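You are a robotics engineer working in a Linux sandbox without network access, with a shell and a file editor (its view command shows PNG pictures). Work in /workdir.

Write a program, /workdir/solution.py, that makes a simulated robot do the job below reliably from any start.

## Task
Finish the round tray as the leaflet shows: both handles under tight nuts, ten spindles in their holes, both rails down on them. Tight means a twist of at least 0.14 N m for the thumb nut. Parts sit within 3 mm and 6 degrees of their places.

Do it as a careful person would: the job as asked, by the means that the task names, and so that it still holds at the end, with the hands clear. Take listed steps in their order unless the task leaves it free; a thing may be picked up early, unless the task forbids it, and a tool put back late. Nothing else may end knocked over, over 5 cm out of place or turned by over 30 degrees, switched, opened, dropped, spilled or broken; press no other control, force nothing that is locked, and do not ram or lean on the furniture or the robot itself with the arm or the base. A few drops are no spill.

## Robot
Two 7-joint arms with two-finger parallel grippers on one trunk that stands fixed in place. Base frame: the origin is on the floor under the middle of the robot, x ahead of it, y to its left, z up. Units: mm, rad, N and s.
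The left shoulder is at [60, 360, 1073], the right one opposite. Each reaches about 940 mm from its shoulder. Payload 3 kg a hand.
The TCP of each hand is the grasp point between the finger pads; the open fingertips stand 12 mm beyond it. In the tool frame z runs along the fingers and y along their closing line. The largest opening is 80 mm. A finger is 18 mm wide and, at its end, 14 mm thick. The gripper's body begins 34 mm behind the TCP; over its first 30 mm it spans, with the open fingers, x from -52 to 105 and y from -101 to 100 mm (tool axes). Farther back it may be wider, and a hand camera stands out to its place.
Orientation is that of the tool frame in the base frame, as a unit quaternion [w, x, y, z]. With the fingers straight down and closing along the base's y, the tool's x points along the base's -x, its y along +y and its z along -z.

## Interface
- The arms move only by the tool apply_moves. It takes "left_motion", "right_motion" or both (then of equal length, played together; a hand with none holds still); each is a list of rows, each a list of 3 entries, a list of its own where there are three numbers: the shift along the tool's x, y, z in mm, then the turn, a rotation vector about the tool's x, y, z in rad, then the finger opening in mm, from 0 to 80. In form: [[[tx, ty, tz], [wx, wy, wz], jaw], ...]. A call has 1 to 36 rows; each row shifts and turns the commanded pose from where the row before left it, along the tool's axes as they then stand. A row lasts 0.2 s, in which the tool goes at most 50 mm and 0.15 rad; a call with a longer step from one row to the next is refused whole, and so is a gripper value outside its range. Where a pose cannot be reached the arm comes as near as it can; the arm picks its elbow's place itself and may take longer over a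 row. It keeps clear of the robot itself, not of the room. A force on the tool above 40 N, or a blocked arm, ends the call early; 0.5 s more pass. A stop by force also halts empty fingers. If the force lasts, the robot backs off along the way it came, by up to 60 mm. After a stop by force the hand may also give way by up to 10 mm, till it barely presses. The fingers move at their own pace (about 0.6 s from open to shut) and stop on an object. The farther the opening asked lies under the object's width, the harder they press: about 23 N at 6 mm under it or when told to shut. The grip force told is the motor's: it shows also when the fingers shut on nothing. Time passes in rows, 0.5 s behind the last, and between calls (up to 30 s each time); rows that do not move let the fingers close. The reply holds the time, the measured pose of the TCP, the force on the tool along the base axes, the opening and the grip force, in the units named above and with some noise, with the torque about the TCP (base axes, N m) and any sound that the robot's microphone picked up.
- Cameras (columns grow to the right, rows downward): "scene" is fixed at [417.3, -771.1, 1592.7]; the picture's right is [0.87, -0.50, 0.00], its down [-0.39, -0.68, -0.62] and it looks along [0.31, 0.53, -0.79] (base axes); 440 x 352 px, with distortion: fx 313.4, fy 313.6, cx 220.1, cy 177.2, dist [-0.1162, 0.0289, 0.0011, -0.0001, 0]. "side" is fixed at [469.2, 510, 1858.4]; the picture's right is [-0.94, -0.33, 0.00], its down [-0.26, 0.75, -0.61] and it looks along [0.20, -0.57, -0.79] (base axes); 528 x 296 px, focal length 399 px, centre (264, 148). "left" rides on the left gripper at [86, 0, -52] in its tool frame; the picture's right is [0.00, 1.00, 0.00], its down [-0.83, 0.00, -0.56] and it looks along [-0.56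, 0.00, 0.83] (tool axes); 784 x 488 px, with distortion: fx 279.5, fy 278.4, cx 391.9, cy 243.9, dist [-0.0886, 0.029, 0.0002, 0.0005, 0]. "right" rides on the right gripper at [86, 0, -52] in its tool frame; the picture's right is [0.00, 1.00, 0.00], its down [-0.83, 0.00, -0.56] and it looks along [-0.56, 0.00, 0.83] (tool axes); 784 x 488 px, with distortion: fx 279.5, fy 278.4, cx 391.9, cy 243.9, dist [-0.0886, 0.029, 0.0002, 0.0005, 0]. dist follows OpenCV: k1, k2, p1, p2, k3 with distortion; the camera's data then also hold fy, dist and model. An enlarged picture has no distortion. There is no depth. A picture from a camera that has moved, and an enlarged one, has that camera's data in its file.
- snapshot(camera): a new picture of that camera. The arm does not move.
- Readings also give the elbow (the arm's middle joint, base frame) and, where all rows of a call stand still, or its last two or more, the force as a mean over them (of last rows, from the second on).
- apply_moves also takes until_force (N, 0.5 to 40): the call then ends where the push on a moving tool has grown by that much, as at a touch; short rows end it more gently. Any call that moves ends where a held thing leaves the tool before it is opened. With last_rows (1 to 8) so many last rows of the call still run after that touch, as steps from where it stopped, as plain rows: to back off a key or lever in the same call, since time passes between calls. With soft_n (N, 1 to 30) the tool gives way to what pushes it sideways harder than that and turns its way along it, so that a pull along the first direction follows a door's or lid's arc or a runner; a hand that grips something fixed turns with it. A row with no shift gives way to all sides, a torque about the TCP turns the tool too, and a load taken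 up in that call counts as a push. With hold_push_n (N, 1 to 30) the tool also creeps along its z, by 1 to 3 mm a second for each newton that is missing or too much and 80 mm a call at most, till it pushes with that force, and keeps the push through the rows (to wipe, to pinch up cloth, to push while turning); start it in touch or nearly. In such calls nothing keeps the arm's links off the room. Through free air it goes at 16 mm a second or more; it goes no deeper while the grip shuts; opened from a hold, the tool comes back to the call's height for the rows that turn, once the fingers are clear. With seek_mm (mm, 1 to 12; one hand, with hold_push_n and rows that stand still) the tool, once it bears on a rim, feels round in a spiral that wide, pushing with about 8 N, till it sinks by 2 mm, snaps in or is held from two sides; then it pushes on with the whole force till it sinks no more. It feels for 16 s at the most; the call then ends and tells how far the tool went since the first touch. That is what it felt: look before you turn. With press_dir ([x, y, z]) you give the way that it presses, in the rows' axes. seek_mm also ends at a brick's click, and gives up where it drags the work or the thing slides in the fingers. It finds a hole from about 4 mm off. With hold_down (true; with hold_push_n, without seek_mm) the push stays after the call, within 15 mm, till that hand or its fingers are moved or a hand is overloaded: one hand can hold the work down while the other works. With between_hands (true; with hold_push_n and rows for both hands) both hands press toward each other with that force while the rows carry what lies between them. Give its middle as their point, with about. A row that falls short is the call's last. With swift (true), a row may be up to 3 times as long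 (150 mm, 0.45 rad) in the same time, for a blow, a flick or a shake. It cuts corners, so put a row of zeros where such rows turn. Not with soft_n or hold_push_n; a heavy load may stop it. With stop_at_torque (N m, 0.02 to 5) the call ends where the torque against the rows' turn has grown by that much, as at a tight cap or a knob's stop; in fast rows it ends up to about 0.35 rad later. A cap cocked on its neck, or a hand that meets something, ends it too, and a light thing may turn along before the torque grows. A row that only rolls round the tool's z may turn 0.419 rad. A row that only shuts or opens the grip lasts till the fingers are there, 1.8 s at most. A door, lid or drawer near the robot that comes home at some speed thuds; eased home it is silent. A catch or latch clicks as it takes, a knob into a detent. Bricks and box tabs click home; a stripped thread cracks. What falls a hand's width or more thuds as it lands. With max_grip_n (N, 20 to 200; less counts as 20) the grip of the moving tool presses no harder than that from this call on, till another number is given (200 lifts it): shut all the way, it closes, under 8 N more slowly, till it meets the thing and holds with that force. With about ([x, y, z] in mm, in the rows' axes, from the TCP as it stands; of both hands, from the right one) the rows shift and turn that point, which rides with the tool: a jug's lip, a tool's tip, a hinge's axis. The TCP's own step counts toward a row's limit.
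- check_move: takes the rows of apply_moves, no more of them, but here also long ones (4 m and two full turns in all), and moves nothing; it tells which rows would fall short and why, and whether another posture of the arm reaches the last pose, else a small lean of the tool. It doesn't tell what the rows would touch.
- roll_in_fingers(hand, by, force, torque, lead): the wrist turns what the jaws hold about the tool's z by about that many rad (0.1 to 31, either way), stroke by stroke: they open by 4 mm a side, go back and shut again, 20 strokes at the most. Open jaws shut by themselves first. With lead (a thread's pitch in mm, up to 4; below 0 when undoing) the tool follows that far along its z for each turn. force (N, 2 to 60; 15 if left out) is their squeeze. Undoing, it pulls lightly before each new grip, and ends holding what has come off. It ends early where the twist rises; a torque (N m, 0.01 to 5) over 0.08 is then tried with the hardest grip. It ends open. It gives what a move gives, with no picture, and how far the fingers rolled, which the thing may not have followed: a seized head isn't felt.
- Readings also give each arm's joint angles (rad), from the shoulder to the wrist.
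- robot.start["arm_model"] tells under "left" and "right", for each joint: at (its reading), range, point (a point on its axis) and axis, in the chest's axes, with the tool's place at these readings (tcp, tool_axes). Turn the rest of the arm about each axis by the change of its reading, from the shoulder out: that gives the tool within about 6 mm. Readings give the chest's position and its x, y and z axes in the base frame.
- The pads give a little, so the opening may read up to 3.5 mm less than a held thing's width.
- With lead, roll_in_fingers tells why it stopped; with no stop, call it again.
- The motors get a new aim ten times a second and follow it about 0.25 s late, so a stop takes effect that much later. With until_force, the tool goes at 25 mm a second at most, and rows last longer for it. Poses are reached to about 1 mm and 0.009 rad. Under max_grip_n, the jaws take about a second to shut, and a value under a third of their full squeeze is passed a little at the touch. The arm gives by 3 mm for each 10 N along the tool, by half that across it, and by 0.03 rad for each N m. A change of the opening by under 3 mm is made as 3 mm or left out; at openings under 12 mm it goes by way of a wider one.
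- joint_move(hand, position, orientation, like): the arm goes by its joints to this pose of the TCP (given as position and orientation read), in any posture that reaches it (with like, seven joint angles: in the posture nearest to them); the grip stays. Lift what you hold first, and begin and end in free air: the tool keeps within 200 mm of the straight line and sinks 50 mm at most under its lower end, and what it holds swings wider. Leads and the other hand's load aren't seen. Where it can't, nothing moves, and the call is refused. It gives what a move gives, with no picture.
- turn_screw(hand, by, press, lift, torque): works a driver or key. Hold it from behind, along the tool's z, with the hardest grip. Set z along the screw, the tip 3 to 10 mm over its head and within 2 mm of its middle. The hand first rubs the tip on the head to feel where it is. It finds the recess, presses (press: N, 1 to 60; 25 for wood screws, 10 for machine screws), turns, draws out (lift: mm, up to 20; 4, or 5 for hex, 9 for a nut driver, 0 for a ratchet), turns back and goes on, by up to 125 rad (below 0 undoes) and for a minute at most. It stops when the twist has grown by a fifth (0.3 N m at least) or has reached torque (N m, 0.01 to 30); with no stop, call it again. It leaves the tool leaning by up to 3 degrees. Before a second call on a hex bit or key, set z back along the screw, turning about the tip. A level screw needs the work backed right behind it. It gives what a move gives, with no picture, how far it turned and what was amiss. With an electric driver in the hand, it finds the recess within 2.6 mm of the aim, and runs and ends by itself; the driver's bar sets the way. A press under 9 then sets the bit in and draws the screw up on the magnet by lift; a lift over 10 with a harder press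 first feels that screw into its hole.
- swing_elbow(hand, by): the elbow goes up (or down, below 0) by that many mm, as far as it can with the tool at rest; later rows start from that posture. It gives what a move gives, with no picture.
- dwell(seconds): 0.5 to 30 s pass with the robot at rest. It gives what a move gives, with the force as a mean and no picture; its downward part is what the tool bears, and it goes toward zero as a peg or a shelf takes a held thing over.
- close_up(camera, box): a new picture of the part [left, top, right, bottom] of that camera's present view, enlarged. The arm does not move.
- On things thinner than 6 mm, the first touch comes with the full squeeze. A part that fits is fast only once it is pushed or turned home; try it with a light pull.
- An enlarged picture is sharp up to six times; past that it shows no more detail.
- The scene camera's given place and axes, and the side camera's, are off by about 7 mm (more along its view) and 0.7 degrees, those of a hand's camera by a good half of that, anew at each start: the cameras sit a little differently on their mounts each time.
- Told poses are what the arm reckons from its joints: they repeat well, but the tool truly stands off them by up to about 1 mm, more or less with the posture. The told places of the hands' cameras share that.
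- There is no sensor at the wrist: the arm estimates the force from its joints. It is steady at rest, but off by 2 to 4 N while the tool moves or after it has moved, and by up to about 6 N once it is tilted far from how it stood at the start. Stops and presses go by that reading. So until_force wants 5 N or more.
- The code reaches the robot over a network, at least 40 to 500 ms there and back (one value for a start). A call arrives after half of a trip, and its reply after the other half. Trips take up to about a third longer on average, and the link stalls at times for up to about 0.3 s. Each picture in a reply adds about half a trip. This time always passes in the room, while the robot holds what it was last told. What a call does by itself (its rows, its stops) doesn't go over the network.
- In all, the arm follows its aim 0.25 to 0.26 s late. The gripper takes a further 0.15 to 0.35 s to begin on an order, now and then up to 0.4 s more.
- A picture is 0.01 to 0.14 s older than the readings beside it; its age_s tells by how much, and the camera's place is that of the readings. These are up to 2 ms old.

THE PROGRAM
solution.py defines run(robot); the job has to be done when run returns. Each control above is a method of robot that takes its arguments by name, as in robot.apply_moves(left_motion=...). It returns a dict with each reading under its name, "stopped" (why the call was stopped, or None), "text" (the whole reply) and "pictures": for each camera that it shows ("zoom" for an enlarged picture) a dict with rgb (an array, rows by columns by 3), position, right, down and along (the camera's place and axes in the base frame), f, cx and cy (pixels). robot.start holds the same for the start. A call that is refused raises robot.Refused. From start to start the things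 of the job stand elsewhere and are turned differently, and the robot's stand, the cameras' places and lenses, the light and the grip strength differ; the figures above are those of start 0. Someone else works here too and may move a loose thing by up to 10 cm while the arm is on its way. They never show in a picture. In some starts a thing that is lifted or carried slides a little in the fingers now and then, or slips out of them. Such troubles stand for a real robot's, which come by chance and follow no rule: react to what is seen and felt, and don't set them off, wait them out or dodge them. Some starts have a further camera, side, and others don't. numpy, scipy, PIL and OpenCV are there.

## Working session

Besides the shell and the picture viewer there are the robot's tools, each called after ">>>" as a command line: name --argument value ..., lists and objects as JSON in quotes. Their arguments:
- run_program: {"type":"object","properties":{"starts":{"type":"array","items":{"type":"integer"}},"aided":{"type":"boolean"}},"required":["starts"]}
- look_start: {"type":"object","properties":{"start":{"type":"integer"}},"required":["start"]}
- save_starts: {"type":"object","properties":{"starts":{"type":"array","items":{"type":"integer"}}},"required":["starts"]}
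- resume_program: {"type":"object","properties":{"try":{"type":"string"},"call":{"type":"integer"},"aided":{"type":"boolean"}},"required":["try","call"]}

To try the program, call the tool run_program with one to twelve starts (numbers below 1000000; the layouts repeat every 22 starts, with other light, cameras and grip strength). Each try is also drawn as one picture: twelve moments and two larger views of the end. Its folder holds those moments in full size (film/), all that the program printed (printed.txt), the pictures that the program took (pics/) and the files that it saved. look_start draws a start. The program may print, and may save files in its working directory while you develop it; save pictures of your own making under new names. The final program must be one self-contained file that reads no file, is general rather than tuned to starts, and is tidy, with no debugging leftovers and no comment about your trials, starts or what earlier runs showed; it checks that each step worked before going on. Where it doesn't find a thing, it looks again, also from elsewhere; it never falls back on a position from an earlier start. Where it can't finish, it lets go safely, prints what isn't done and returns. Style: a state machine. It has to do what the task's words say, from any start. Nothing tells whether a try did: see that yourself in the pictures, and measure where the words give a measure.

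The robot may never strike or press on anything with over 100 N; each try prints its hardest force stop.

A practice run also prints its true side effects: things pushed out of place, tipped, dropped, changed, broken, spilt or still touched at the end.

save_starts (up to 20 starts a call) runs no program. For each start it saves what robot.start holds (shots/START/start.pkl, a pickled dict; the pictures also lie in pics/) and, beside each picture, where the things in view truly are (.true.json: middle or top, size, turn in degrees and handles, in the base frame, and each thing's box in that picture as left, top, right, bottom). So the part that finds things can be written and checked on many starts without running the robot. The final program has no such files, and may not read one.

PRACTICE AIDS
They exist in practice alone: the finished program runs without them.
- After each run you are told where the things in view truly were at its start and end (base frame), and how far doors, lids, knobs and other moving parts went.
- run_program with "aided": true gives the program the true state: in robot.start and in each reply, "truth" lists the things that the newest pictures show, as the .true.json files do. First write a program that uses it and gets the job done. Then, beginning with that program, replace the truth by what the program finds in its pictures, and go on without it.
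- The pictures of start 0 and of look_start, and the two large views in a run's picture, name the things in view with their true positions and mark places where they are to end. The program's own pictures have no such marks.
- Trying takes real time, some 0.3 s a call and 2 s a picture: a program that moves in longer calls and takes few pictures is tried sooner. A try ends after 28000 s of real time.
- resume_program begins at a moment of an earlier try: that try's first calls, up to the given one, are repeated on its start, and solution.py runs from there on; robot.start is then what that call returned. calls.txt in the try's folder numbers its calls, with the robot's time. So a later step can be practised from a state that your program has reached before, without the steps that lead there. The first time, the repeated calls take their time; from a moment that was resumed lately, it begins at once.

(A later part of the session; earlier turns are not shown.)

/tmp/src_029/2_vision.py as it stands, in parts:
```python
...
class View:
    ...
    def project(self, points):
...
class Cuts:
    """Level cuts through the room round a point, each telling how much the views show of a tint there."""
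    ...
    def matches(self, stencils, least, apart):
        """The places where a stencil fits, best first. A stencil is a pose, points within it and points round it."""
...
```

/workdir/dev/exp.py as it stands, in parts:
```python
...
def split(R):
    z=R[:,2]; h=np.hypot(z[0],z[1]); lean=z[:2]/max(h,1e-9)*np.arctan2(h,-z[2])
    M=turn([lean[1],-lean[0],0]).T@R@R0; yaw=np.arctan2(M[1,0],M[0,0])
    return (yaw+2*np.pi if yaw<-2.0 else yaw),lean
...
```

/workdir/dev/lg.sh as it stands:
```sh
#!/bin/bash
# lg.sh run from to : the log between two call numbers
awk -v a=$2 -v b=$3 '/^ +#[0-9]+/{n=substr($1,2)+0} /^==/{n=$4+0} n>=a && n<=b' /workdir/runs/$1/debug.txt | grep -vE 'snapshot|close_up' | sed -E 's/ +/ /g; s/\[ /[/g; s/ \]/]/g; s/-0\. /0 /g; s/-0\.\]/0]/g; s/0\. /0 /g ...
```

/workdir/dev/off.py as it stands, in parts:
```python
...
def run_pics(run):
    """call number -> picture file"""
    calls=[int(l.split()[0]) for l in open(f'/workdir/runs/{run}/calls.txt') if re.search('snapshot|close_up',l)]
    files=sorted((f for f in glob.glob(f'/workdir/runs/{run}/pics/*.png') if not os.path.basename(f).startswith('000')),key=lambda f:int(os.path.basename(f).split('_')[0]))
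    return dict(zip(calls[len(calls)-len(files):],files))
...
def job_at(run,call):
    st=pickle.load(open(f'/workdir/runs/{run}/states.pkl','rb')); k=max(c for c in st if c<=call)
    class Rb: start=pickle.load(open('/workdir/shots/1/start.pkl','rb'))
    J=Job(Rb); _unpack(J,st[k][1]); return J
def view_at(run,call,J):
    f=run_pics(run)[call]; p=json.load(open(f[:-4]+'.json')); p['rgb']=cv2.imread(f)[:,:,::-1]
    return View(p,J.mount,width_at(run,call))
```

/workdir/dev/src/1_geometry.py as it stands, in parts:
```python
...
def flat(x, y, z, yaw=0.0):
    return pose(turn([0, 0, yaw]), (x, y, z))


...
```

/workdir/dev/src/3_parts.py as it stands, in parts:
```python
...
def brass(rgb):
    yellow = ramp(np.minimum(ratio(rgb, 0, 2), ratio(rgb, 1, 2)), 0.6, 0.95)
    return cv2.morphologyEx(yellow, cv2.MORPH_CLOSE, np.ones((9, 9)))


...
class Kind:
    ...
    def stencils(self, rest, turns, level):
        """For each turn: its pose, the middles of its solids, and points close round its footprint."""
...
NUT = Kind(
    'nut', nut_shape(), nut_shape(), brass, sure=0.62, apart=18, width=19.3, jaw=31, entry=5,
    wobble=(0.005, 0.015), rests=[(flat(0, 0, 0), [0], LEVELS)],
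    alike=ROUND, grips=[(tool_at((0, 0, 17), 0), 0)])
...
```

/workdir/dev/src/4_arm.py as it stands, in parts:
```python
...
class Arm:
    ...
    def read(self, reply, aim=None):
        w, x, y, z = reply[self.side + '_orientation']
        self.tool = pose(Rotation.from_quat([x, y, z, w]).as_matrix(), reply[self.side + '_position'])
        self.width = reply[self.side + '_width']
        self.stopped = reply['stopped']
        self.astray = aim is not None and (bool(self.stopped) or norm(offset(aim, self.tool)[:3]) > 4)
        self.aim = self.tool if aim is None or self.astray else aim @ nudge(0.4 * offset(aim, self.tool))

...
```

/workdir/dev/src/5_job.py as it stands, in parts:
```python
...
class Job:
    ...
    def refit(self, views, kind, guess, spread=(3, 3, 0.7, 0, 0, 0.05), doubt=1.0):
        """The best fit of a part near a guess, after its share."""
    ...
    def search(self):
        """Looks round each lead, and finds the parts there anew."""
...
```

```bash
cd /workdir; dev/lg.sh 034_start36 100 187 140 | grep -vE 'marks' | head -90
```

```text
 #100 t210 n5 [690.4 -140.8 802.9] y0.30 [-0.12 -0.04] f [0.7 -0.4 -2.2] w 19.0 g26 
 fit nut-held v2 r2.5 0.98 [690.8 -140.8 786.] d [-0.1 0.1 0 0 0.1 0]
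 fit tray v1 r2.0 0.73 [754.5 -260 759.3] d [0 -0.2 -1.5 0 0 0]
 #103 t213 n5 [690.8 -140.7 794.3] y0.31 [-0.12 -0.04] f [1.1 -0.3 -0.6] w 19.0 g26 
 #104 t215 n9 [691.3 -140.7 792.1] y0.31 [-0.12 -0.04] f [0.5 0.4 0.3] w 19.0 g26 STOP row 6 : the force on the tool changed by as much as w
 fit nut-held v2 r2.5 0.98 [691.5 -140.4 775.1] d [0.1 0 0 0 0.1 0]
 #107 t216 n2 [690.3 -140.8 794.1] y0.31 [-0.12 -0.04] f [1.5 -0.3 -1.4] w 19.0 g26 
 #108 t218 n5 [690.2 -141. 803.4] y0.30 [-0.11 -0.03] f [0.9 0.7 -1.8] w 19.0 g26 
 fit nut-held v2 r2.5 0.98 [690.6 -140.6 786.3] d [-0.2 -0.1 0 0 0.1 0]
 fit tray v1 r2.0 0.83 [754.6 -259.8 759.1] d [0.1 0.2 -1.7 0 0 0]
 #111 t220 n5 [692.4 -140 793.9] y0.30 [-0.11 -0.03] f [0.9 -0.6 -0.5] w 19.0 g26 
 #112 t223 n9 [692.3 -140.2 787.4] y0.30 [-0.11 -0.03] f [0.4 -0.9 3.] w 19.0 g26 
 fit nut-held v2 r2.5 0.95 [692.6 -139.8 770.4] d [0.1 0 0 0 0 0]
 #115 t225 n2 [692.3 -140.2 787.4] y0.30 [-0.11 -0.03] f [0.4 -0.9 3.] w 19.0 g26 
 #116 t227 n2 [691.9 -140.6 786.6] y0.30 [-0.11 -0.03] f [0.5 0 -0.2] w 31.2 
== CHECK call 116 t227 cpu26 near left nut try1
 #117 t228 n4 [692.4 -140.4 806.7] y0.30 [-0.11 -0.03] f [-0.3 -0.4 -2.] w 31.2 
 #118 t230 n5 [692.5 -140.3 831.1] y0.30 [-0.11 -0.03] f [0.7 -1. -0.4] w 31.2 
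 fit tray v1 r3.0 0.85 [753.7 -258.9 759.4] d [-0.9 0.9 -1.4 0 0 0]
 fit nut v1 r4.0 0.89 [690.2 -139.5 770.3] d [0.2 0.2 0.9 0 0.2 0]
== CHOOSE call 119 t230 cpu26 near left nut try0
== RUN_DOWN call 119 t230 cpu26 near left nut try0
 #120 t232 n8 [690.3 -139.8 822.] y0.76 [0 0] f [-0.1 -0.2 -1.] w 31.2 
 fit tray v1 r3.0 0.82 [754. -258.6 759.6] d [0.3 0.3 -1.3 0 0 -0.1]
 fit nut v2 r4.0 0.95 [690.5 -139.3 770.6] d [0 0 1.1 0 0 0]
 #123 t236 n9 [690.3 -138.5 787.4] y0.77 [0 0] f [0.9 -0.6 -0.1] w 27.0 
 fit tray v1 r3.0 0.92 [753.5 -258.6 759.6] d [-0.4 0 -1.3 0 0 -0.1]
 #125 t246 n30 [690 -138.6 787.7] y0.77 [0 0] f [0.9 0 -0.6] w 27.0 
 #126 t247 n3 [690 -139.4 786.8] y0.77 [0 0] f [0.5 0.4 -1.1] w 27.0 
 fit tray v1 r3.0 0.79 [754.1 -258.4 759.6] d [0.5 0.2 -1.2 0 0 0]
 #128 t257 n30 [689.8 -139.5 786.3] y0.77 [0 0] f [0.7 -0.8 -0.6] w 27.0 
 #129 t258 n3 [691. -139.3 787.2] y0.76 [0 0] f [0.5 0.2 -0.9] w 27.0 
 fit tray v1 r3.0 0.89 [753.9 -258.4 759.7] d [-0.2 0 -1.1 0 0 0]
 #131 t268 n30 [691.2 -139.6 786.9] y0.76 [0 0] f [0.4 -0.5 -0.3] w 27.0 
 #132 t270 n3 [691.2 -138.9 785.8] y0.76 [0 0] f [0.5 0.3 0.4] w 27.0 
 fit tray v1 r3.0 0.85 [754.1 -258.8 759.6] d [0.2 -0.4 -1.2 0 0 -0.1]
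 #134 t280 n30 [690.5 -138.4 785.1] y0.77 [0 0] f [0.5 -0.7 0.3] w 27.4 
 #135 t281 n3 [691.1 -139.6 785.] y0.76 [0 0] f [0.5 -0.2 -0.3] w 27.4 
 fit tray v1 r3.0 0.79 [754. -258.1 759.6] d [-0.1 0.7 -1.3 0 0 -0.2]
 #137 t291 n30 [691. -139.3 784.9] y0.76 [0 0] f [0.5 -0.5 -1.] w 26.6 
 #138 t292 n3 [691.5 -138.6 783.9] y0.76 [0 0] f [1.4 -0.6 -0.6] w 26.6 
 fit tray v1 r3.0 0.87 [754.2 -258.6 759.6] d [0.2 -0.5 -1.2 0 0 0]
 #140 t302 n30 [691. -137.8 784.6] y0.77 [0 0] f [0.9 -0.5 0.6] w 27.0 
 #141 t304 n3 [691.5 -139.3 783.1] y0.76 [0 0] f [0.3 -0.2 0.1] w 27.0 
 fit tray v1 r3.0 0.88 [754. -257.7 759.8] d [-0.2 0.9 -1.1 0 0 -0.2]
 #143 t314 n30 [691.4 -139.2 783.5] y0.76 [0 0] f [-0.1 0 -1.1] w 27.0 
 #144 t315 n3 [692. -137.9 783.4] y0.75 [0 0] f [0 -0.3 -1.2] w 27.0 
 fit tray v1 r3.0 0.89 [754.5 -258.5 759.7] d [0.5 -0.8 -1.2 0 0 0.1]
 #146 t325 n30 [691.5 -137.5 783.1] y0.76 [0 0] f [0.5 1.5 -0.8] w 27.0 
 #147 t327 n3 [691.9 -139.3 782.1] y0.75 [0 0] f [0.9 0 -0.6] w 27.0 
 fit tray v1 r3.0 0.87 [754.3 -257.7 759.7] d [-0.2 0.8 -1.1 0 0 -0.3]
 #149 t334 n20 [692.2 -138.3 782.2] y0.76 [0 0] f [0.4 -0.2 -0.6] w 27.0 
 #150 t335 n3 [692.8 -137.5 782.4] y0.75 [0 0] f [0.5 -0.5 -0.5] w 27.0 
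 fit tray v1 r3.0 0.88 [754.8 -258.9 759.6] d [0.4 -1.2 -1.3 0 0 0.1]
 #152 t342 n20 [692.7 -137.5 782.5] y0.75 [0 0] f [1.3 -0.1 0] w 27.0 
== CHOOSE call 152 t342 cpu28 near left nut try1
== RUN_DOWN call 152 t342 cpu28 near left nut try1
 #153 t343 n3 [692.4 -137.6 804.] y0.74 [0 0] f [0.5 0.5 -1.8] w 27.0 
 #154 t345 n5 [693. -138.8 820.8] y0.75 [0 0] f [1.7 0.7 -0.2] w 30.8 
 fit tray v1 r3.0 0.93 [754.7 -258. 759.9] d [-0.1 0.9 -0.9 0 0 -0.4]
 fit nut v2 r4.0 0.92 [693.6 -137.5 765.1] d [0 0 0.6 0 0 0]
 #157 t348 n10 [693.1 -138. 781.9] y0.75 [0 0.01] f [0.3 -0.7 0.1] w 27.0 
 fit tray v1 r3.0 0.84 [754.8 -257.9 759.8] d [0.1 0.1 -1.1 0 0 -0.1]
 #159 t359 n30 [694.1 -137.7 782.5] y0.75 [0 0] f [0.8 -1. -0.8] w 27.0 
== CHOOSE call 159 t359 cpu28 near left nut try2
== RUN_DOWN call 159 t359 cpu28 near left nut try2
 #160 t360 n3 [693.6 -138. 803.7] y0.75 [0 0] f [-0.5 -0.4 -1.6] w 27.0 
 #161 t362 n5 [694.4 -137.6 821.5] y0.75 [0 0] f [0.3 0.3 -1.5] w 30.8 
 fit tray v1 r3.0 0.96 [755.5 -260.1 759.6] d [0.7 -2.2 -1.2 0 0 -0.9]
 fit nut v2 r4.0 0.91 [696.3 -138.7 764.8] d [0 0 0.7 0 0 0]
 #164 t365 n10 [695.8 -138.5 781.8] y0.73 [0 0.01] f [0.4 -0.5 0.3] w 27.0 
 fit tray v1 r3.0 0.87 [755.5 -260.1 759.4] d [0 0 -1.5 0 0 -0.1]
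 #166 t376 n30 [696.1 -137.8 782.8] y0.74 [0 0] f [-0.3 -0.8 -1.5] w 26.6 
== CHOOSE call 166 t376 cpu29 near left nut try3
== RUN_DOWN call 166 t376 cpu29 near left nut try3
 #167 t377 n3 [696. -138.4 803.8] y0.73 [0 0] f [1.2 0 0.4] w 26.6 
 #168 t379 n5 [696.2 -139. 821.] y0.73 [0 0] f [0.2 -0.8 -1.5] w 30.8 
 fit tray v1 r3.0 0.88 [755.7 -261. 759.8] d [0.2 -0.8 -1.1 0 0 -0.7]
 fit nut v2 r4.0 0.93 [698.1 -138.8 765.] d [0.1 -0.1 0.7 0 0 0]
 #171 t382 n10 [698.2 -138.3 782.5] y0.72 [0 0] f [0.2 -0.1 0.6] w 26.6 
 fit tray v1 r3.0 0.83 [755.9 -261. 759.8] d [0.2 0 -1. 0 0 -0.1]
 #173 t392 n30 [698.3 -138.6 782.7] y0.72 [0 0] f [0 -0.9 -0.4] w 26.6 
== CHOOSE call 173 t392 cpu29 near left nut try4
== RUN_DOWN call 173 t392 cpu29 near left nut try4
 #174 t394 n3 [697.6 -139.2 803.7] y0.71 [0 0] f [1.1 -0.8 -0.5] w 26.6 
 #175 t396 n5 [698.4 -138.9 822.3] y0.71 [0 0] f [0.2 0.1 -1.9] w 30.8 
 fit tray v1 r3.0 0.91 [756. -260.9 759.8] d [0.1 0.1 -1.1 0 0 -0.4]
 fit nut v2 r4.0 0.91 [699.4 -138.3 764.9] d [0 0 0.6 0 0 0]
 #178 t399 n11 [699.4 -138.4 781.4] y0.71 [0 0] f [0.4 -0.3 1.1] w 26.6 
 fit tray v1 r3.0 0.71 [756.2 -261. 759.8] d [0.2 0 -1. 0 0 -0.1]
```

```bash
cd /workdir; dev/lg.sh 034_start34 128 200 140 | grep -vE 'marks' | head -100
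```

```text
 #128 t279 n3 [693.8 -148.7 782.8] y0.80 [0 0] f [0.2 0.3 0.2] w 26.6 
 fit tray v1 r3.0 0.96 [761.5 -265.9 759.2] d [0.1 -0.4 -0.5 0 0 0.1]
 #130 t288 n30 [693.3 -148.2 783.2] y0.81 [0 0] f [-1.3 -0.4 1.7] w 27.0 
 #131 t290 n3 [692.6 -149.5 781.7] y0.80 [0 0] f [0.1 -0.2 2.3] w 27.0 
 fit tray v1 r3.0 0.95 [761. -265.4 759.2] d [-0.5 0.6 -0.6 0 0 0]
 #133 t300 n30 [692.7 -148.7 781.6] y0.81 [0 0] f [-0.2 -0.1 1.8] w 27.4 
 #134 t301 n3 [692.8 -148.9 781.5] y0.80 [0 0] f [0.1 -0.5 2.1] w 27.4 
 fit tray v1 r3.0 0.96 [761.4 -265.6 759.] d [0.4 -0.2 -0.7 0 0 -0.1]
 #136 t308 n20 [693.6 -149.6 781.8] y0.81 [0 0] f [2.9 -0.1 1.1] w 27.7 
== CHOOSE call 136 t308 cpu25 near left nut try1
== RUN_DOWN call 136 t308 cpu25 near left nut try1
 #137 t309 n3 [693.3 -148.7 802.4] y0.80 [0 0] f [0.4 0.8 0.2] w 27.4 
 #138 t310 n5 [692.9 -149.3 820.5] y0.80 [0 0] f [-0.1 0 0.4] w 31.2 
 fit tray v1 r3.0 0.97 [762.1 -267.7 759.1] d [0.7 -2.1 -0.6 0 0 -1.8]
 fit nut v2 r4.0 0.96 [697.5 -148.8 763.9] d [-0.2 0.2 0.3 0 0 0]
== TIGHTEN call 140 t310 cpu25 near left nut try2
 #141 t314 n11 [697.5 -149.3 781.4] y0.78 [0 0] f [-0.7 0.6 1.] w 27.4 
 fit tray v1 r3.0 0.94 [761.9 -267.5 759.1] d [-0.1 0.2 -0.6 0 0 -0.1]
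 #143 t327 roll_ n0 [697.5 -149.2 781.3] y0.48 [0 0] f [-0.5 1.1 1.2] w 30.8 STOP the twist at the wrist rose to the torque asked for ['fing
 #144 t328 n5 [697.6 -148.5 780.6] y0.77 [0 0] f [0.7 1.2 1.5] w 26.6 
 fit tray v1 r3.0 0.95 [762. -267.4 759.1] d [0.1 0.1 -0.6 0 0 0]
 #146 t330 n2 [697.6 -148.6 780.6] y0.77 [0 0] f [0.3 0.7 1.8] w 19.4 g30 
 #147 t331 n1 [697.6 -148.6 780.5] y0.55 [0 0] f [0.1 -1.1 0.6] w 19.0 g30 
 fit tray v1 r4.0 0.93 [762.1 -267.3 759.2] d [0.1 0 -0.6 0 0 0]
 #149 t332 n1 [697.6 -148.7 780.5] y0.34 [0 0] f [0.9 -0.3 2.] w 18.6 g30 
 fit tray v1 r4.0 0.76 [762.4 -267.5 758.9] d [0.4 -0.1 -0.8 0 0 0.1]
 #151 t333 n1 [697.6 -148.8 780.4] y0.11 [0 0] f [0.6 -0.3 0.7] w 19.4 g30 
 fit tray v1 r4.0 0.53 [762.5 -267.6 759.1] d [0.1 -0.1 -0.7 0 0 0.2]
 #153 t334 n2 [697.6 -148.8 780.4] y0.11 [0 0] f [0.5 0.2 0.7] w 31.2 
 #154 t337 n8 [698.4 -149.1 780.2] y0.77 [0 0] f [-0.8 0.5 0.9] w 27.0 
 fit tray v1 r3.0 0.96 [761.9 -267.2 759.2] d [-0.5 0.3 -0.5 0 0 -0.1]
 #156 t338 n2 [698.3 -148.9 780.3] y0.77 [0 0] f [-0.6 0.6 0.7] w 19.4 g30 
 #157 t339 n1 [698.4 -149. 780.3] y0.55 [0 0] f [0.8 1.2 1.2] w 19.0 g30 
 fit tray v1 r4.0 0.91 [762.5 -267.7 759.2] d [0.6 -0.5 -0.5 0 0 0]
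 #159 t340 n1 [698.3 -149.3 780.2] y0.34 [0 0] f [-1.9 1.3 2.1] w 18.6 g30 
 fit tray v1 r4.0 0.75 [762.7 -267.7 759.2] d [0.2 0 -0.6 0 0 0.1]
 #161 t341 n1 [698.2 -149.4 780.2] y0.11 [0 0] f [0.3 0.2 1.5] w 19.4 g30 
 fit tray v1 r4.0 0.53 [762.9 -267.7 759.2] d [0.2 -0.1 -0.6 0 0 0.1]
 #163 t343 n2 [698.6 -148.3 780.2] y0.11 [0 0] f [-1. -0.3 1.] w 31.2 
 #164 t344 n3 [698.6 -148.8 803.3] y0.11 [0 0] f [-1.3 -1. -1.4] w 31.2 
 #165 t346 n9 [698.2 -148.6 821.3] y0.77 [0 0] f [-1.3 1. 0.2] w 31.2 
 fit tray v1 r3.0 0.99 [762.2 -267.5 759.1] d [-0.5 0.1 -0.6 0 0 -0.1]
 fit nut v2 r4.0 0.90 [697.8 -148.6 764.1] d [-0.1 0.1 0.4 0 0 0]
== CHOOSE call 167 t346 cpu27 near left nut try2
== RUN_DOWN call 167 t346 cpu27 near left nut try2
 #168 t348 n4 [698.2 -148.6 821.2] y0.77 [0 0] f [-1.3 1. 0.3] w 31.2 
 fit tray v1 r3.0 0.99 [762.2 -267.5 759.1] d [0 0 -0.6 0 0 0]
 fit nut v2 r4.0 0.89 [697.8 -148.6 764.1] d [-0.1 0.1 0 0 0 0]
 #171 t351 n11 [697.4 -148.5 780.7] y0.77 [0 0.01] f [-0.7 0.4 1.] w 27.0 
 fit tray v1 r3.0 0.94 [762.3 -267.5 759.1] d [0.1 0 -0.6 0 0 -0.1]
 #173 t358 n20 [698.7 -149.1 781.5] y0.78 [0 0] f [0.8 -2.9 2.4] w 27.7 
== CHOOSE call 173 t358 cpu27 near left nut try3
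== RUN_DOWN call 173 t358 cpu27 near left nut try3
 #174 t359 n3 [697.2 -148.5 803.4] y0.77 [0 0] f [-1.3 0.9 -1.2] w 27.4 
 #175 t361 n5 [698.1 -148.4 820.4] y0.77 [0 0] f [0.3 1.7 -0.3] w 31.2 
 fit tray v1 r3.0 0.46 [762.8 -267.6 758.9] d [0.5 -0.1 -0.8 0 0 -0.9]
 #177 t363 n3 [698.5 -148.6 866.1] y0.77 [0 0] f [-0.5 -1.1 -0.6] w 31.2 
 #178 t368 n21 [762.1 -266.8 949.1] y-1.43 [0 0] f [-0.5 0.9 -0.6] w 79.8 
 #180 t371 n16 [762. -266.9 949.3] y0.13 [0 0] f [-1.2 0.1 0.8] w 79.8 
 #182 t375 n16 [762.1 -267.9 949.2] y1.70 [0 0] f [-0.5 1.5 1.9] w 79.8 
 #184 t379 n16 [762.3 -267.2 949.8] y3.27 [0 0] f [-0.5 -0.3 1.5] w 79.8 
 fit tray v4 r7.0 1.00 [762.1 -267.5 759.7] d [-0.2 -0.1 -0.1 0 0 0.2]
 fit tray v4 r3.0 1.00 [762.1 -267.5 759.7] d [0 0 -0.1 0 0 0]
 #186 t382 n4 [762.4 -267.3 949.8] y3.28 [0 0] f [-1.6 0.3 1.4] w 79.8 
 #188 t386 n16 [762. -267.9 950.1] y1.70 [0 0] f [-0.6 0 0.5] w 79.8 
 #190 t390 n16 [762.3 -267.7 949.5] y0.13 [0 0] f [1. -0.1 0.9] w 79.8 
 #192 t393 n16 [762. -267.1 949.5] y-1.44 [0 0] f [-0.8 -0.2 1.8] w 79.8 
 fit nut v4 r4.0 0.94 [705.9 -144.9 763.6] d [0.2 -0.1 -0.6 -0.1 0.5 0]
== CHOOSE call 193 t393 cpu29 near left nut try4
== RUN_DOWN call 193 t393 cpu29 near left nut try4
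 #194 t398 n20 [706.3 -144.6 866.6] y0.71 [0 0] f [-1.3 0 1.8] w 31.5 
 #195 t401 n8 [705.7 -145. 821.3] y0.71 [0 0] f [0.5 -1.1 1.9] w 31.5 
 fit tray v1 r3.0 0.99 [762.7 -267.4 758.9] d [0.6 0.1 -0.8 0 0 0]
 fit nut v2 r4.0 0.90 [706.3 -144.5 764.] d [-0.2 0.2 0.5 0 0 0]
 #198 t404 n11 [706.2 -144.6 780.9] y0.71 [0 0] f [-0.2 0.9 2.3] w 27.4 
 fit tray v1 r3.0 0.95 [762.7 -267.4 759.] d [-0.1 0 -0.7 0 0 -0.1]
 #200 t412 n20 [706. -145.1 780.7] y0.71 [0 0] f [-1.7 -1.4 1.3] w 26.6 
== CHOOSE call 200 t412 cpu29 near left nut try5
== RUN_DOWN call 200 t412 cpu29 near left nut try5
```

```bash
cd /workdir; cat > /tmp/s2.py <<'E'
import re,glob,numpy as np
for f in sorted(glob.glob('runs/034*/debug.txt')+glob.glob('runs/029*/debug.txt')):
    D={}
    for blk in open(f).read().split('== '):
        m=re.match(r'(RUN_DOWN|TIGHTEN) call (\d+) .*cpu\d+ (.*) try',blk)
        if not m: continue
        tz=None; o=D.setdefault(m[3],[]); n=0; dy=0
        for l in blk.split('\n'):
            a=re.match(r'\s+fit tray v1 r\S+ (\S+) \[(.*?)\] d \[(.*?)\]',l)
            if a: tz=float(a[2].split()[2]); dy+=float(a[3].split()[5])
            a=re.match(r'\s+fit nut v2 r4.0 (\S+) \[(.*?)\]',l)
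            if a: o.append('%.1f'%(float(a[2].split()[2])-tz))
            a=re.search(r'apply n(20|30) ',l)
            if a: n+=int(a[1])//10
            if 'roll_' in l: o.append('R!' if 'rose' in l else 'r')
        if n: o.append(f's{n}')
        if abs(dy)>1: o.append(f'<{dy:.0f}>')
    for k,v in D.items(): print(f[5:8],f.split('start')[1][:2],k[:10].ljust(10),' '.join(v)[:110])
E
python3 /tmp/s2.py; grep -m3 roll_ runs/034_start29/debug.txt | cut -c60-330
```

```text
029 0/ near left  10.0 s24 4.6 r r r R! 4.0
029 0/ near right 10.0 s24 4.6 r r r r R! 3.9
029 0/ far left n 10.6 s28 4.4 R! 4.4
029 0/ far right  10.1 s26 <-1> 4.6 r r R! 4.1
029 2/ near left  10.1 s24 4.4 r r R! 4.0
029 2/ near right 10.6 s26 <-2> 4.5 r R! 4.6
029 2/ far left n 10.5 s28 4.7 R! 4.6
029 2/ far right  10.3 s27 4.4 r R! 4.3
029 3/ near left  10.4 s26 4.6 R! 4.4
029 3/ near right 10.2 s24 4.6 r r R! 4.2
029 3/ far left n 10.6 s28 4.6 R! 4.6
029 3/ far right  10.5 s28 4.6 R! 4.7
029 4/ near left  10.6 s26 4.6 R! 4.5
029 4/ near right 9.9 s23 4.6 r r r R! 3.9
029 4/ far left n 10.5 s28 4.4 R! 4.5
029 4/ far right  10.3 s27 <-2> 4.7 r R! 4.5
029 5/ near left  9.8 s23 4.5 r r r R! 3.8
029 5/ near right 10.2 s24 4.5 r r R! 3.9
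029 5/ far left n 10.5 s28 4.5 R! 4.5
029 5/ far right  9.9 s25 <-1> 4.5 r r r R! 3.8
029 6/ near left  10.7 s27 4.8 R! 4.8
034 29 near left  10.3 s25 4.5 r R! 4.2
034 29 near right 10.4 s25 4.4 r R! 4.1
034 29 far left n 10.5 s28 4.5 R! 4.5
034 29 far right  10.3 s27 4.7 <-1> r R! 4.4 <-1>
034 30 near left  10.4 s25 4.5 r R! 4.3
034 30 near right 10.1 s24 4.6 r r R! 4.0
034 31 near left  10.6 s26 4.6 R! 4.6
034 31 near right 9.9 s23 4.5 r r r R! 3.8
034 31 far left n 10.6 s26 4.5 R! 4.5
034 31 far right  10.4 s27 4.4 r R! 4.3
034 32 near left  10.5 s26 4.5 R! 4.5
034 32 near right 10.0 s23 4.7 r r r R! 4.0
034 32 far left n 10.6 s28 4.5 R! 4.3
034 32 far right  10.5 s26 4.5 r R! 4.5
034 33 near left  10.1 s24 4.8 r r r R! 4.3
034 33 near right 10.5 s26 4.6 r r R! 4.6
034 33 far left n 10.5 s28 4.5 R! 4.7
034 33 far right  10.6 s26 4.6 R! 4.4
034 34 near left  11.1 s29 4.8 <-2> R! 5.0 5.0 s2 5.1 s4 s2
034 35 near left  10.2 s25 4.5 r R! 4.3
034 35 near right 10.1 s24 4.7 r r R! 4.0
034 35 far left n 10.5 s28 4.6 R! 4.5
034 35 far right  10.5 s26 4.4 r R! 4.4
034 36 near left  11.0 s28 5.2 s3 5.2 s3 5.2 s3 5.1 s2 5.0 s2
] f [-0.8  1.9 -1. ] w 31.0   ['fingers rolled: 1.431', 'strokes: 2']
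 f [0.  1.2 1.3] w 30.7  STOP the twist at the wrist rose to the torque asked for ['fingers rolled: 0.035', 'strokes: 2', 'stopped: the twist at the wrist rose to the torque asked for']
0.01] f [0.8 1.8 0.3] w 31.0   ['fingers rolled: 1.431', 'strokes: 2']
```

```bash
cd /workdir; grep -E 'loose|^== (SEARCH|PICK)' runs/034_start30/debug.txt | sed -E 's/ s\([^)]*\)//g' | cut -c1-200; dev/lg.sh 034_start30 103 111; dev/lg.sh 034_start30 342 347; dev/lg.sh 034_start33 622 640 | head -20
```

```text
== SEARCH call 19 t32 cpu2  
   loose h(777,-609,728) h(777,-654,728) r(777,-535,728) r(778,-483,728)
== PICK call 35 t78 cpu20 left handle try0
== PICK call 56 t125 cpu21 right handle try0
== SEARCH call 78 t163 cpu22 near left nut try0
   loose r(777,-535,728) r(778,-483,728)
== SEARCH call 87 t181 cpu25 near left nut try0
   loose r(777,-535,728) r(778,-483,728)
== SEARCH call 95 t201 cpu30 near left nut try0
   loose r(777,-535,728) n(654,-52,729) n(651,-2,728) r(780,-483,728)
== PICK call 103 t222 cpu35 near left nut try0
== PICK call 195 t424 cpu40 near right nut try0
== SEARCH call 310 t669 cpu47 far left nut try0
   loose r(777,-535,728) r(780,-483,728)
== SEARCH call 318 t686 cpu49 far left nut try0
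   loose r(777,-535,728) r(778,-483,728)
== SEARCH call 326 t706 cpu52 far left nut try0
   loose r(777,-535,728) r(780,-483,728)
== SEARCH call 334 t725 cpu57 far left nut try0
   loose r(777,-535,728) r(780,-483,728) n(647,97,728) n(650,47,728)
== PICK call 342 t744 cpu61 far left nut try0
== SEARCH call 347 t762 cpu61 far left nut try1
   loose r(777,-535,728) r(780,-483,728)
== SEARCH call 356 t779 cpu64 far left nut try1
   loose r(779,-483,728) r(778,-535,728)
== SEARCH call 364 t798 cpu67 far left nut try1
   loose r(779,-483,728) r(778,-535,728)
== SEARCH call 372 t818 cpu68 far left nut try1
   loose r(779,-483,728) r(778,-535,728)
 fit tray v4 r3.0 1.00 [767.6 -272. 758.9] d [1.8 -0.3 0.1 0 0 0]
 marks 0.99
 fit nut v4 r4.0 0.04 [713.7 -147.9 770.3] d [-0.2 0.2 0.4 -1. -1.2 0]
 fit nut v4 r4.0 0.06 [713.5 -148.3 772.1] d [-0.4 -0.2 -0.2 1.1 -1.7 0]
 fit nut v4 r4.0 0.05 [713.9 -148.3 769.4] d [0 -0.2 -0.5 1.2 -0.1 0]
 fit nut v4 r4.0 0.03 [713.9 -148.1 772.3] d [0 0 -0.1 0.2 0.1 0]
 fit nut v4 r4.0 0.03 [713.4 -148.2 769.9] d [-0.5 -0.1 0 0.5 -2.2 0]
 fit nut v4 r4.0 0.03 [713.6 -148.4 771.6] d [-0.3 -0.3 -0.8 1.6 -1. 0]
 fit nut v4 r4.0 0.03 [713.9 -148.1 770] d [0 0 0.1 -0.1 -0.2 0]
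 fit nut v4 r4.0 0.03 [713.4 -148.2 772.4] d [-0.5 -0.1 0 0.6 -2.4 0]
 fit nut v4 r4.0 0.01 [713.1 -148.3 769.8] d [-0.7 -0.2 -0.1 0.8 -3.3 0]
 fit nut v4 r4.0 0.04 [713.8 -148.3 771.9] d [0 -0.2 -0.5 0.9 0.6 0]
 fit nut v4 r4.0 0.02 [713.6 -148.2 769.9] d [-0.3 -0.1 0 0.4 -1.5 0]
 fit nut v4 r4.0 0.01 [713.6 -148.1 772.3] d [-0.3 0 -0.1 0.1 -1.5 0]
 fit nut v4 r4.0 0.03 [713.8 -147.8 770.5] d [-0.1 0.2 0.6 -0.7 0.6 0]
 fit nut v4 r4.0 0.02 [714.2 -148. 772.5] d [0.3 0.1 0.1 -0.4 1. 0]
 fit nut v4 r4.0 0.04 [714.9 -148.2 768.9] d [1. -0.1 -1. -1.1 2.9 0]
 fit nut v4 r4.0 0.02 [714. -148.1 772.3] d [0.1 0 -0.1 0.2 0.1 0]
 fit nut v4 r4.0 0.07 [712.9 -148.6 769.3] d [-1. -0.6 -0.6 3.8 -4.6 0]
 fit nut v4 r4.0 0.07 [714.3 -148.1 772.2] d [0.4 0 -0.2 -0.2 1.3 0]
 loose s(818,-34,758) s(811,96,758) s(756,93,758) s(814,31,758) s(869,34,758) s(866,99,758) s(872,-31,758) s(701,90,758) s(760,28,758) r(777,-535,728)
== CHOOSE call 103 t222 cpu35 near left nut try0
== PICK call 103 t222 cpu35 near left nut try0
 #104 t230 n12 [653.8 -52.4 865.9] y3.14 [0 0] f [0.2 1. 0.3] w 31.6 
 fit nut v1 r4.0 0.81 [654.1 -51.9 728.5] d [0.4 0.3 0 0 0 0.1]
 #106 t235 n21 [654. -51.6 776.] y3.14 [0 0] f [1. 1.4 1.5] w 31.6 
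 fit nut v1 r4.0 0.59 [654. -51.8 728.7] d [-0.1 0.1 0.2 0 0 0.2]
 fit nut v1 r2.0 0.62 [654. -51.8 728.7] d [-0.1 0.1 0.2 0 0 0.2]
 fit nut v1 r7.0 0.62 [654. -51.8 728.7] d [-0.1 0.1 0.2 0 0 0.2]
 #108 t237 n3 [654. -51.9 765.5] y3.15 [0 0] f [0.3 0.8 0.8] w 31.6 
 #109 t239 n7 [654.4 -51.9 745.9] y3.15 [0 0] f [0.6 0.8 0.8] w 31.6 
 #110 t240 n2 [654.3 -51.9 746.] y3.15 [0.01 0.01] f [0.6 0.9 1.3] w 19.2 g42 
== LIFT call 110 t240 cpu36 near left nut try1
 #111 t242 n5 [653.7 -52.3 760.7] y3.15 [0.01 0.01] f [0 0.9 -0.8] w 19.2 g41 
== PLACE call 111 t242 cpu36 near left nut try1
 fit tray v4 r3.0 0.99 [683.6 -271.5 758.8] d [1. 0.1 0 0 0 0.1]
 marks 0.99
 fit nut v4 r4.0 0.16 [744.5 -152. 768.8] d [-0.6 -0.8 -1. 3.8 -3. 0]
 fit nut v4 r4.0 0.01 [745.1 -151.2 772.3] d [0 0 0 -0.2 0.2 0]
 fit nut v4 r4.0 0.03 [745. -151.3 769.8] d [-0.1 -0.1 0 0.5 -0.3 0]
 fit nut v4 r4.0 0.00 [745.1 -151.2 772.3] d [0 0 0 0 0 0]
 fit nut v4 r4.0 0.08 [744.7 -150.7 769.9] d [-0.4 0.5 0.1 -2.2 -1.3 0]
 fit nut v4 r4.0 0.05 [745.1 -150.8 772.5] d [0.1 0.4 0.2 -0.4 0.4 0]
 fit nut v4 r4.0 0.10 [744.9 -151.9 769.5] d [-0.1 -0.7 -0.3 3.1 -0.4 0]
 fit nut v4 r4.0 0.04 [744.9 -150.9 772.2] d [-0.2 0.3 -0.1 -1.6 -0.7 0]
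 fit nut v4 r4.0 0.07 [744.5 -151.4 769.5] d [-0.6 -0.2 -0.3 0.1 -2.3 0]
 fit nut v4 r4.0 0.04 [744.7 -151.2 772.3] d [-0.3 0 0 -0.2 -1.5 0]
 fit nut v4 r4.0 0.16 [744.5 -151.5 769.5] d [-0.6 -0.3 -0.3 0.6 -2.2 0]
 fit nut v4 r4.0 0.06 [745. -151.8 772.4] d [-0.1 -0.6 0 2.9 -0.8 0]
 fit nut v4 r4.0 0.13 [744.7 -150.9 769.6] d [-0.4 0.4 -0.2 -1.6 -2. 0]
 fit nut v4 r4.0 0.05 [744.6 -151.3 772.] d [-0.5 0 -0.3 0.1 -2.7 0]
 fit nut v4 r4.0 0.05 [745. -151.6 769.8] d [0 -0.4 -0.1 1.7 -0.3 0]
 fit nut v4 r4.0 0.02 [744.9 -151.8 772.1] d [-0.2 -0.5 -0.2 1.1 -0.4 0]
 fit nut v4 r4.0 0.08 [745. -151.3 769.8] d [0 -0.1 0 0.4 -0.1 0]
 fit nut v4 r4.0 0.11 [745.4 -151. 772.5] d [0.3 0.2 0.2 -1.2 1.9 0]
 loose s(866,98,758) r(777,-535,728) r(780,-483,728) n(647,97,728) n(650,47,728) s(762,-37,757) s(872,-32,757) s(817,-34,757) s(759,28,757) s(869,33,7
== CHOOSE call 342 t744 cpu61 far left nut try0
== PICK call 342 t744 cpu61 far left nut try0
 #343 t756 n36 [649.2 47.5 865.5] y3.14 [0 0] f [0.1 2. 0.9] w 31.3 
 #344 t757 n1 [649.2 47.6 865.6] y3.14 [0 0] f [0.4 1.9 1.] w 31.3 
 fit nut v1 r4.0 0.80 [649.6 48. 728.3] d [0 0.5 0 0 0 0]
 #346 t762 n21 [650 48.1 775.2] y3.14 [0 0] f [-0.9 0.8 1.8] w 31.3 
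 fit nut v1 r4.0 0.11 [653.2 47.9 728.1] d [3.6 -0.1 -0.2 0 0 0]
 fit nut v1 r2.0 0.12 [653.1 47.8 728.1] d [3.5 -0.2 -0.2 0 0 0]
 fit nut v1 r7.0 0.16 [653.1 48.1 728.1] d [3.5 0.1 -0.2 0 0 0]
== SEARCH call 347 t762 cpu61 far left nut try1
 fit tray v1 r3.0 0.99 [677.7 -262.3 759.2] d [0.2 -0.3 -0.3 0 0 0.1]
 marks 0.94
 fit rail v1 r4.0 0.98 [820.1 -273.9 793.5] d [-0.1 0.2 0.4 0.1 0.4 -0.4]
== CHOOSE call 622 t1431 cpu58 far rail try0
== SLIDE_TRAY call 622 t1431 cpu58 near spindle 1 try0
 #623 t1433 n1 [807.5 -321.3 865.6] y1.14 [0 0] f [0 -0.3 1.7] w 32.0 
 #624 t1438 n20 [677.1 -262.3 948.9] y3.30 [0 0] f [0.5 -1.4 1.9] w 80.0 
 #626 t1442 n16 [677.3 -262.8 949.] y1.73 [0 0] f [-0.1 0 1.2] w 80.0 
 #628 t1447 n16 [678.3 -262.1 949.1] y0.16 [0 0] f [0.2 0.1 -0.3] w 80.0 
 #630 t1451 n16 [677.8 -262.4 949.5] y-1.41 [0 0] f [1.1 -0.6 0.7] w 80.0 
 fit tray v4 r7.0 0.98 [677.5 -262.7 759.5] d [-0.1 -0.4 0 0 0 1.2]
 marks 0.97
 fit tray v4 r3.0 0.98 [677.5 -262.7 759.5] d [0 0 0 0 0 0]
 marks 0.97
== CHOOSE call 631 t1451 cpu61 near spindle 1 try0
== SLIDE_TRAY call 631 t1451 cpu61 near spindle 1 try0
 #632 t1456 n4 [677.8 -262.4 949.4] y-1.42 [0 0] f [1.4 -0.4 1.] w 80.0 
 #634 t1461 n16 [677.1 -262.7 949.8] y0.15 [0 0] f [-0.8 -1.9 1.1] w 80.0 
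 #636 t1466 n16 [677.2 -262.5 949.4] y1.73 [0 0] f [0.5 -0.2 0.5] w 80.0 
 #638 t1470 n16 [677.4 -262.8 949.8] y3.30 [0 0] f [2.6 -0.1 2.1] w 80.0 
```

```bash
cd /workdir; cat > /tmp/v2.py <<'E'
exec(open('/workdir/dev/off.py').read())
run='034_start30'; J=job_at(run,19); P=run_pics(run); cs=[c for c in P if 19<c<=27]; print(cs)
views=[view_at(run,c,J) for c in cs]
row1=[];row2=[]
for v in views:
    p=v.project(np.array([651,22,738.])); x,y=int(np.clip(p[0],110,674)),int(np.clip(p[1],110,378))
    row1.append(cv2.resize(v.rgb[y-110:y+110,x-110:x+110,::-1].astype(np.uint8),(440,440),interpolation=cv2.INTER_CUBIC))
    row2.append(cv2.cvtColor(cv2.resize((brass(v.rgb)[y-110:y+110,x-110:x+110]*255).astype(np.uint8),(440,440)),cv2.COLOR_GRAY2BGR))
    for q in ([647,97,742.],[650,47,742],[654,-52,742],[640,72,729]):
        u=v.project(np.array(q)).astype(int)
        if 0<u[0]<784 and 0<u[1]<488: print(q,v.rgb[u[1]-2:u[1]+3,u[0]-2:u[0]+3].mean((0,1)).round(),end=' ')
    print()
cv2.imwrite('/tmp/a.png',np.vstack([np.hstack(row1),np.hstack(row2)]))
for g in ([647,97],[650,47],[651,-2],[654,-52]): print(J.refit(views,NUT,flat(*g,728.5))[0])
cuts=Cuts(views,brass,views[0].tool[:3,3],300,2.5)
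print([(m[0][:3,3].round(),round(float(m[1]),2)) for m in cuts.matches(NUT.stencils(flat(0,0,0),[0],J.table+9),0.1,18)][:8])
E
python3 /tmp/v2.py
```

```text
[21, 23, 25, 27]
[647, 97, 742.0] [153. 129.  62.] [650, 47, 742] [181. 155.  78.] [654, -52, 742] [207. 186. 106.] [640, 72, 729] [150. 140. 117.] 
[647, 97, 742.0] [155. 130.  65.] [650, 47, 742] [184. 158.  81.] [654, -52, 742] [221. 201. 119.] [640, 72, 729] [160. 149. 125.] 
[647, 97, 742.0] [182. 155.  79.] [650, 47, 742] [214. 189. 101.] [654, -52, 742] [247. 237. 169.] [640, 72, 729] [166. 155. 128.] 
[647, 97, 742.0] [186. 160.  79.] [650, 47, 742] [199. 171.  87.] [654, -52, 742] [225. 203. 116.] [640, 72, 729] [164. 154. 128.] 
0.8232044198895028
0.7528735632183908
0.7630057803468208
0.8224852071005917
[(array([650.,  99., 728.]), 0.38), (array([652.,  49., 728.]), 0.38), (array([655.,  -1., 728.]), 0.37), (array([657., -51., 728.]), 0.3)]
```

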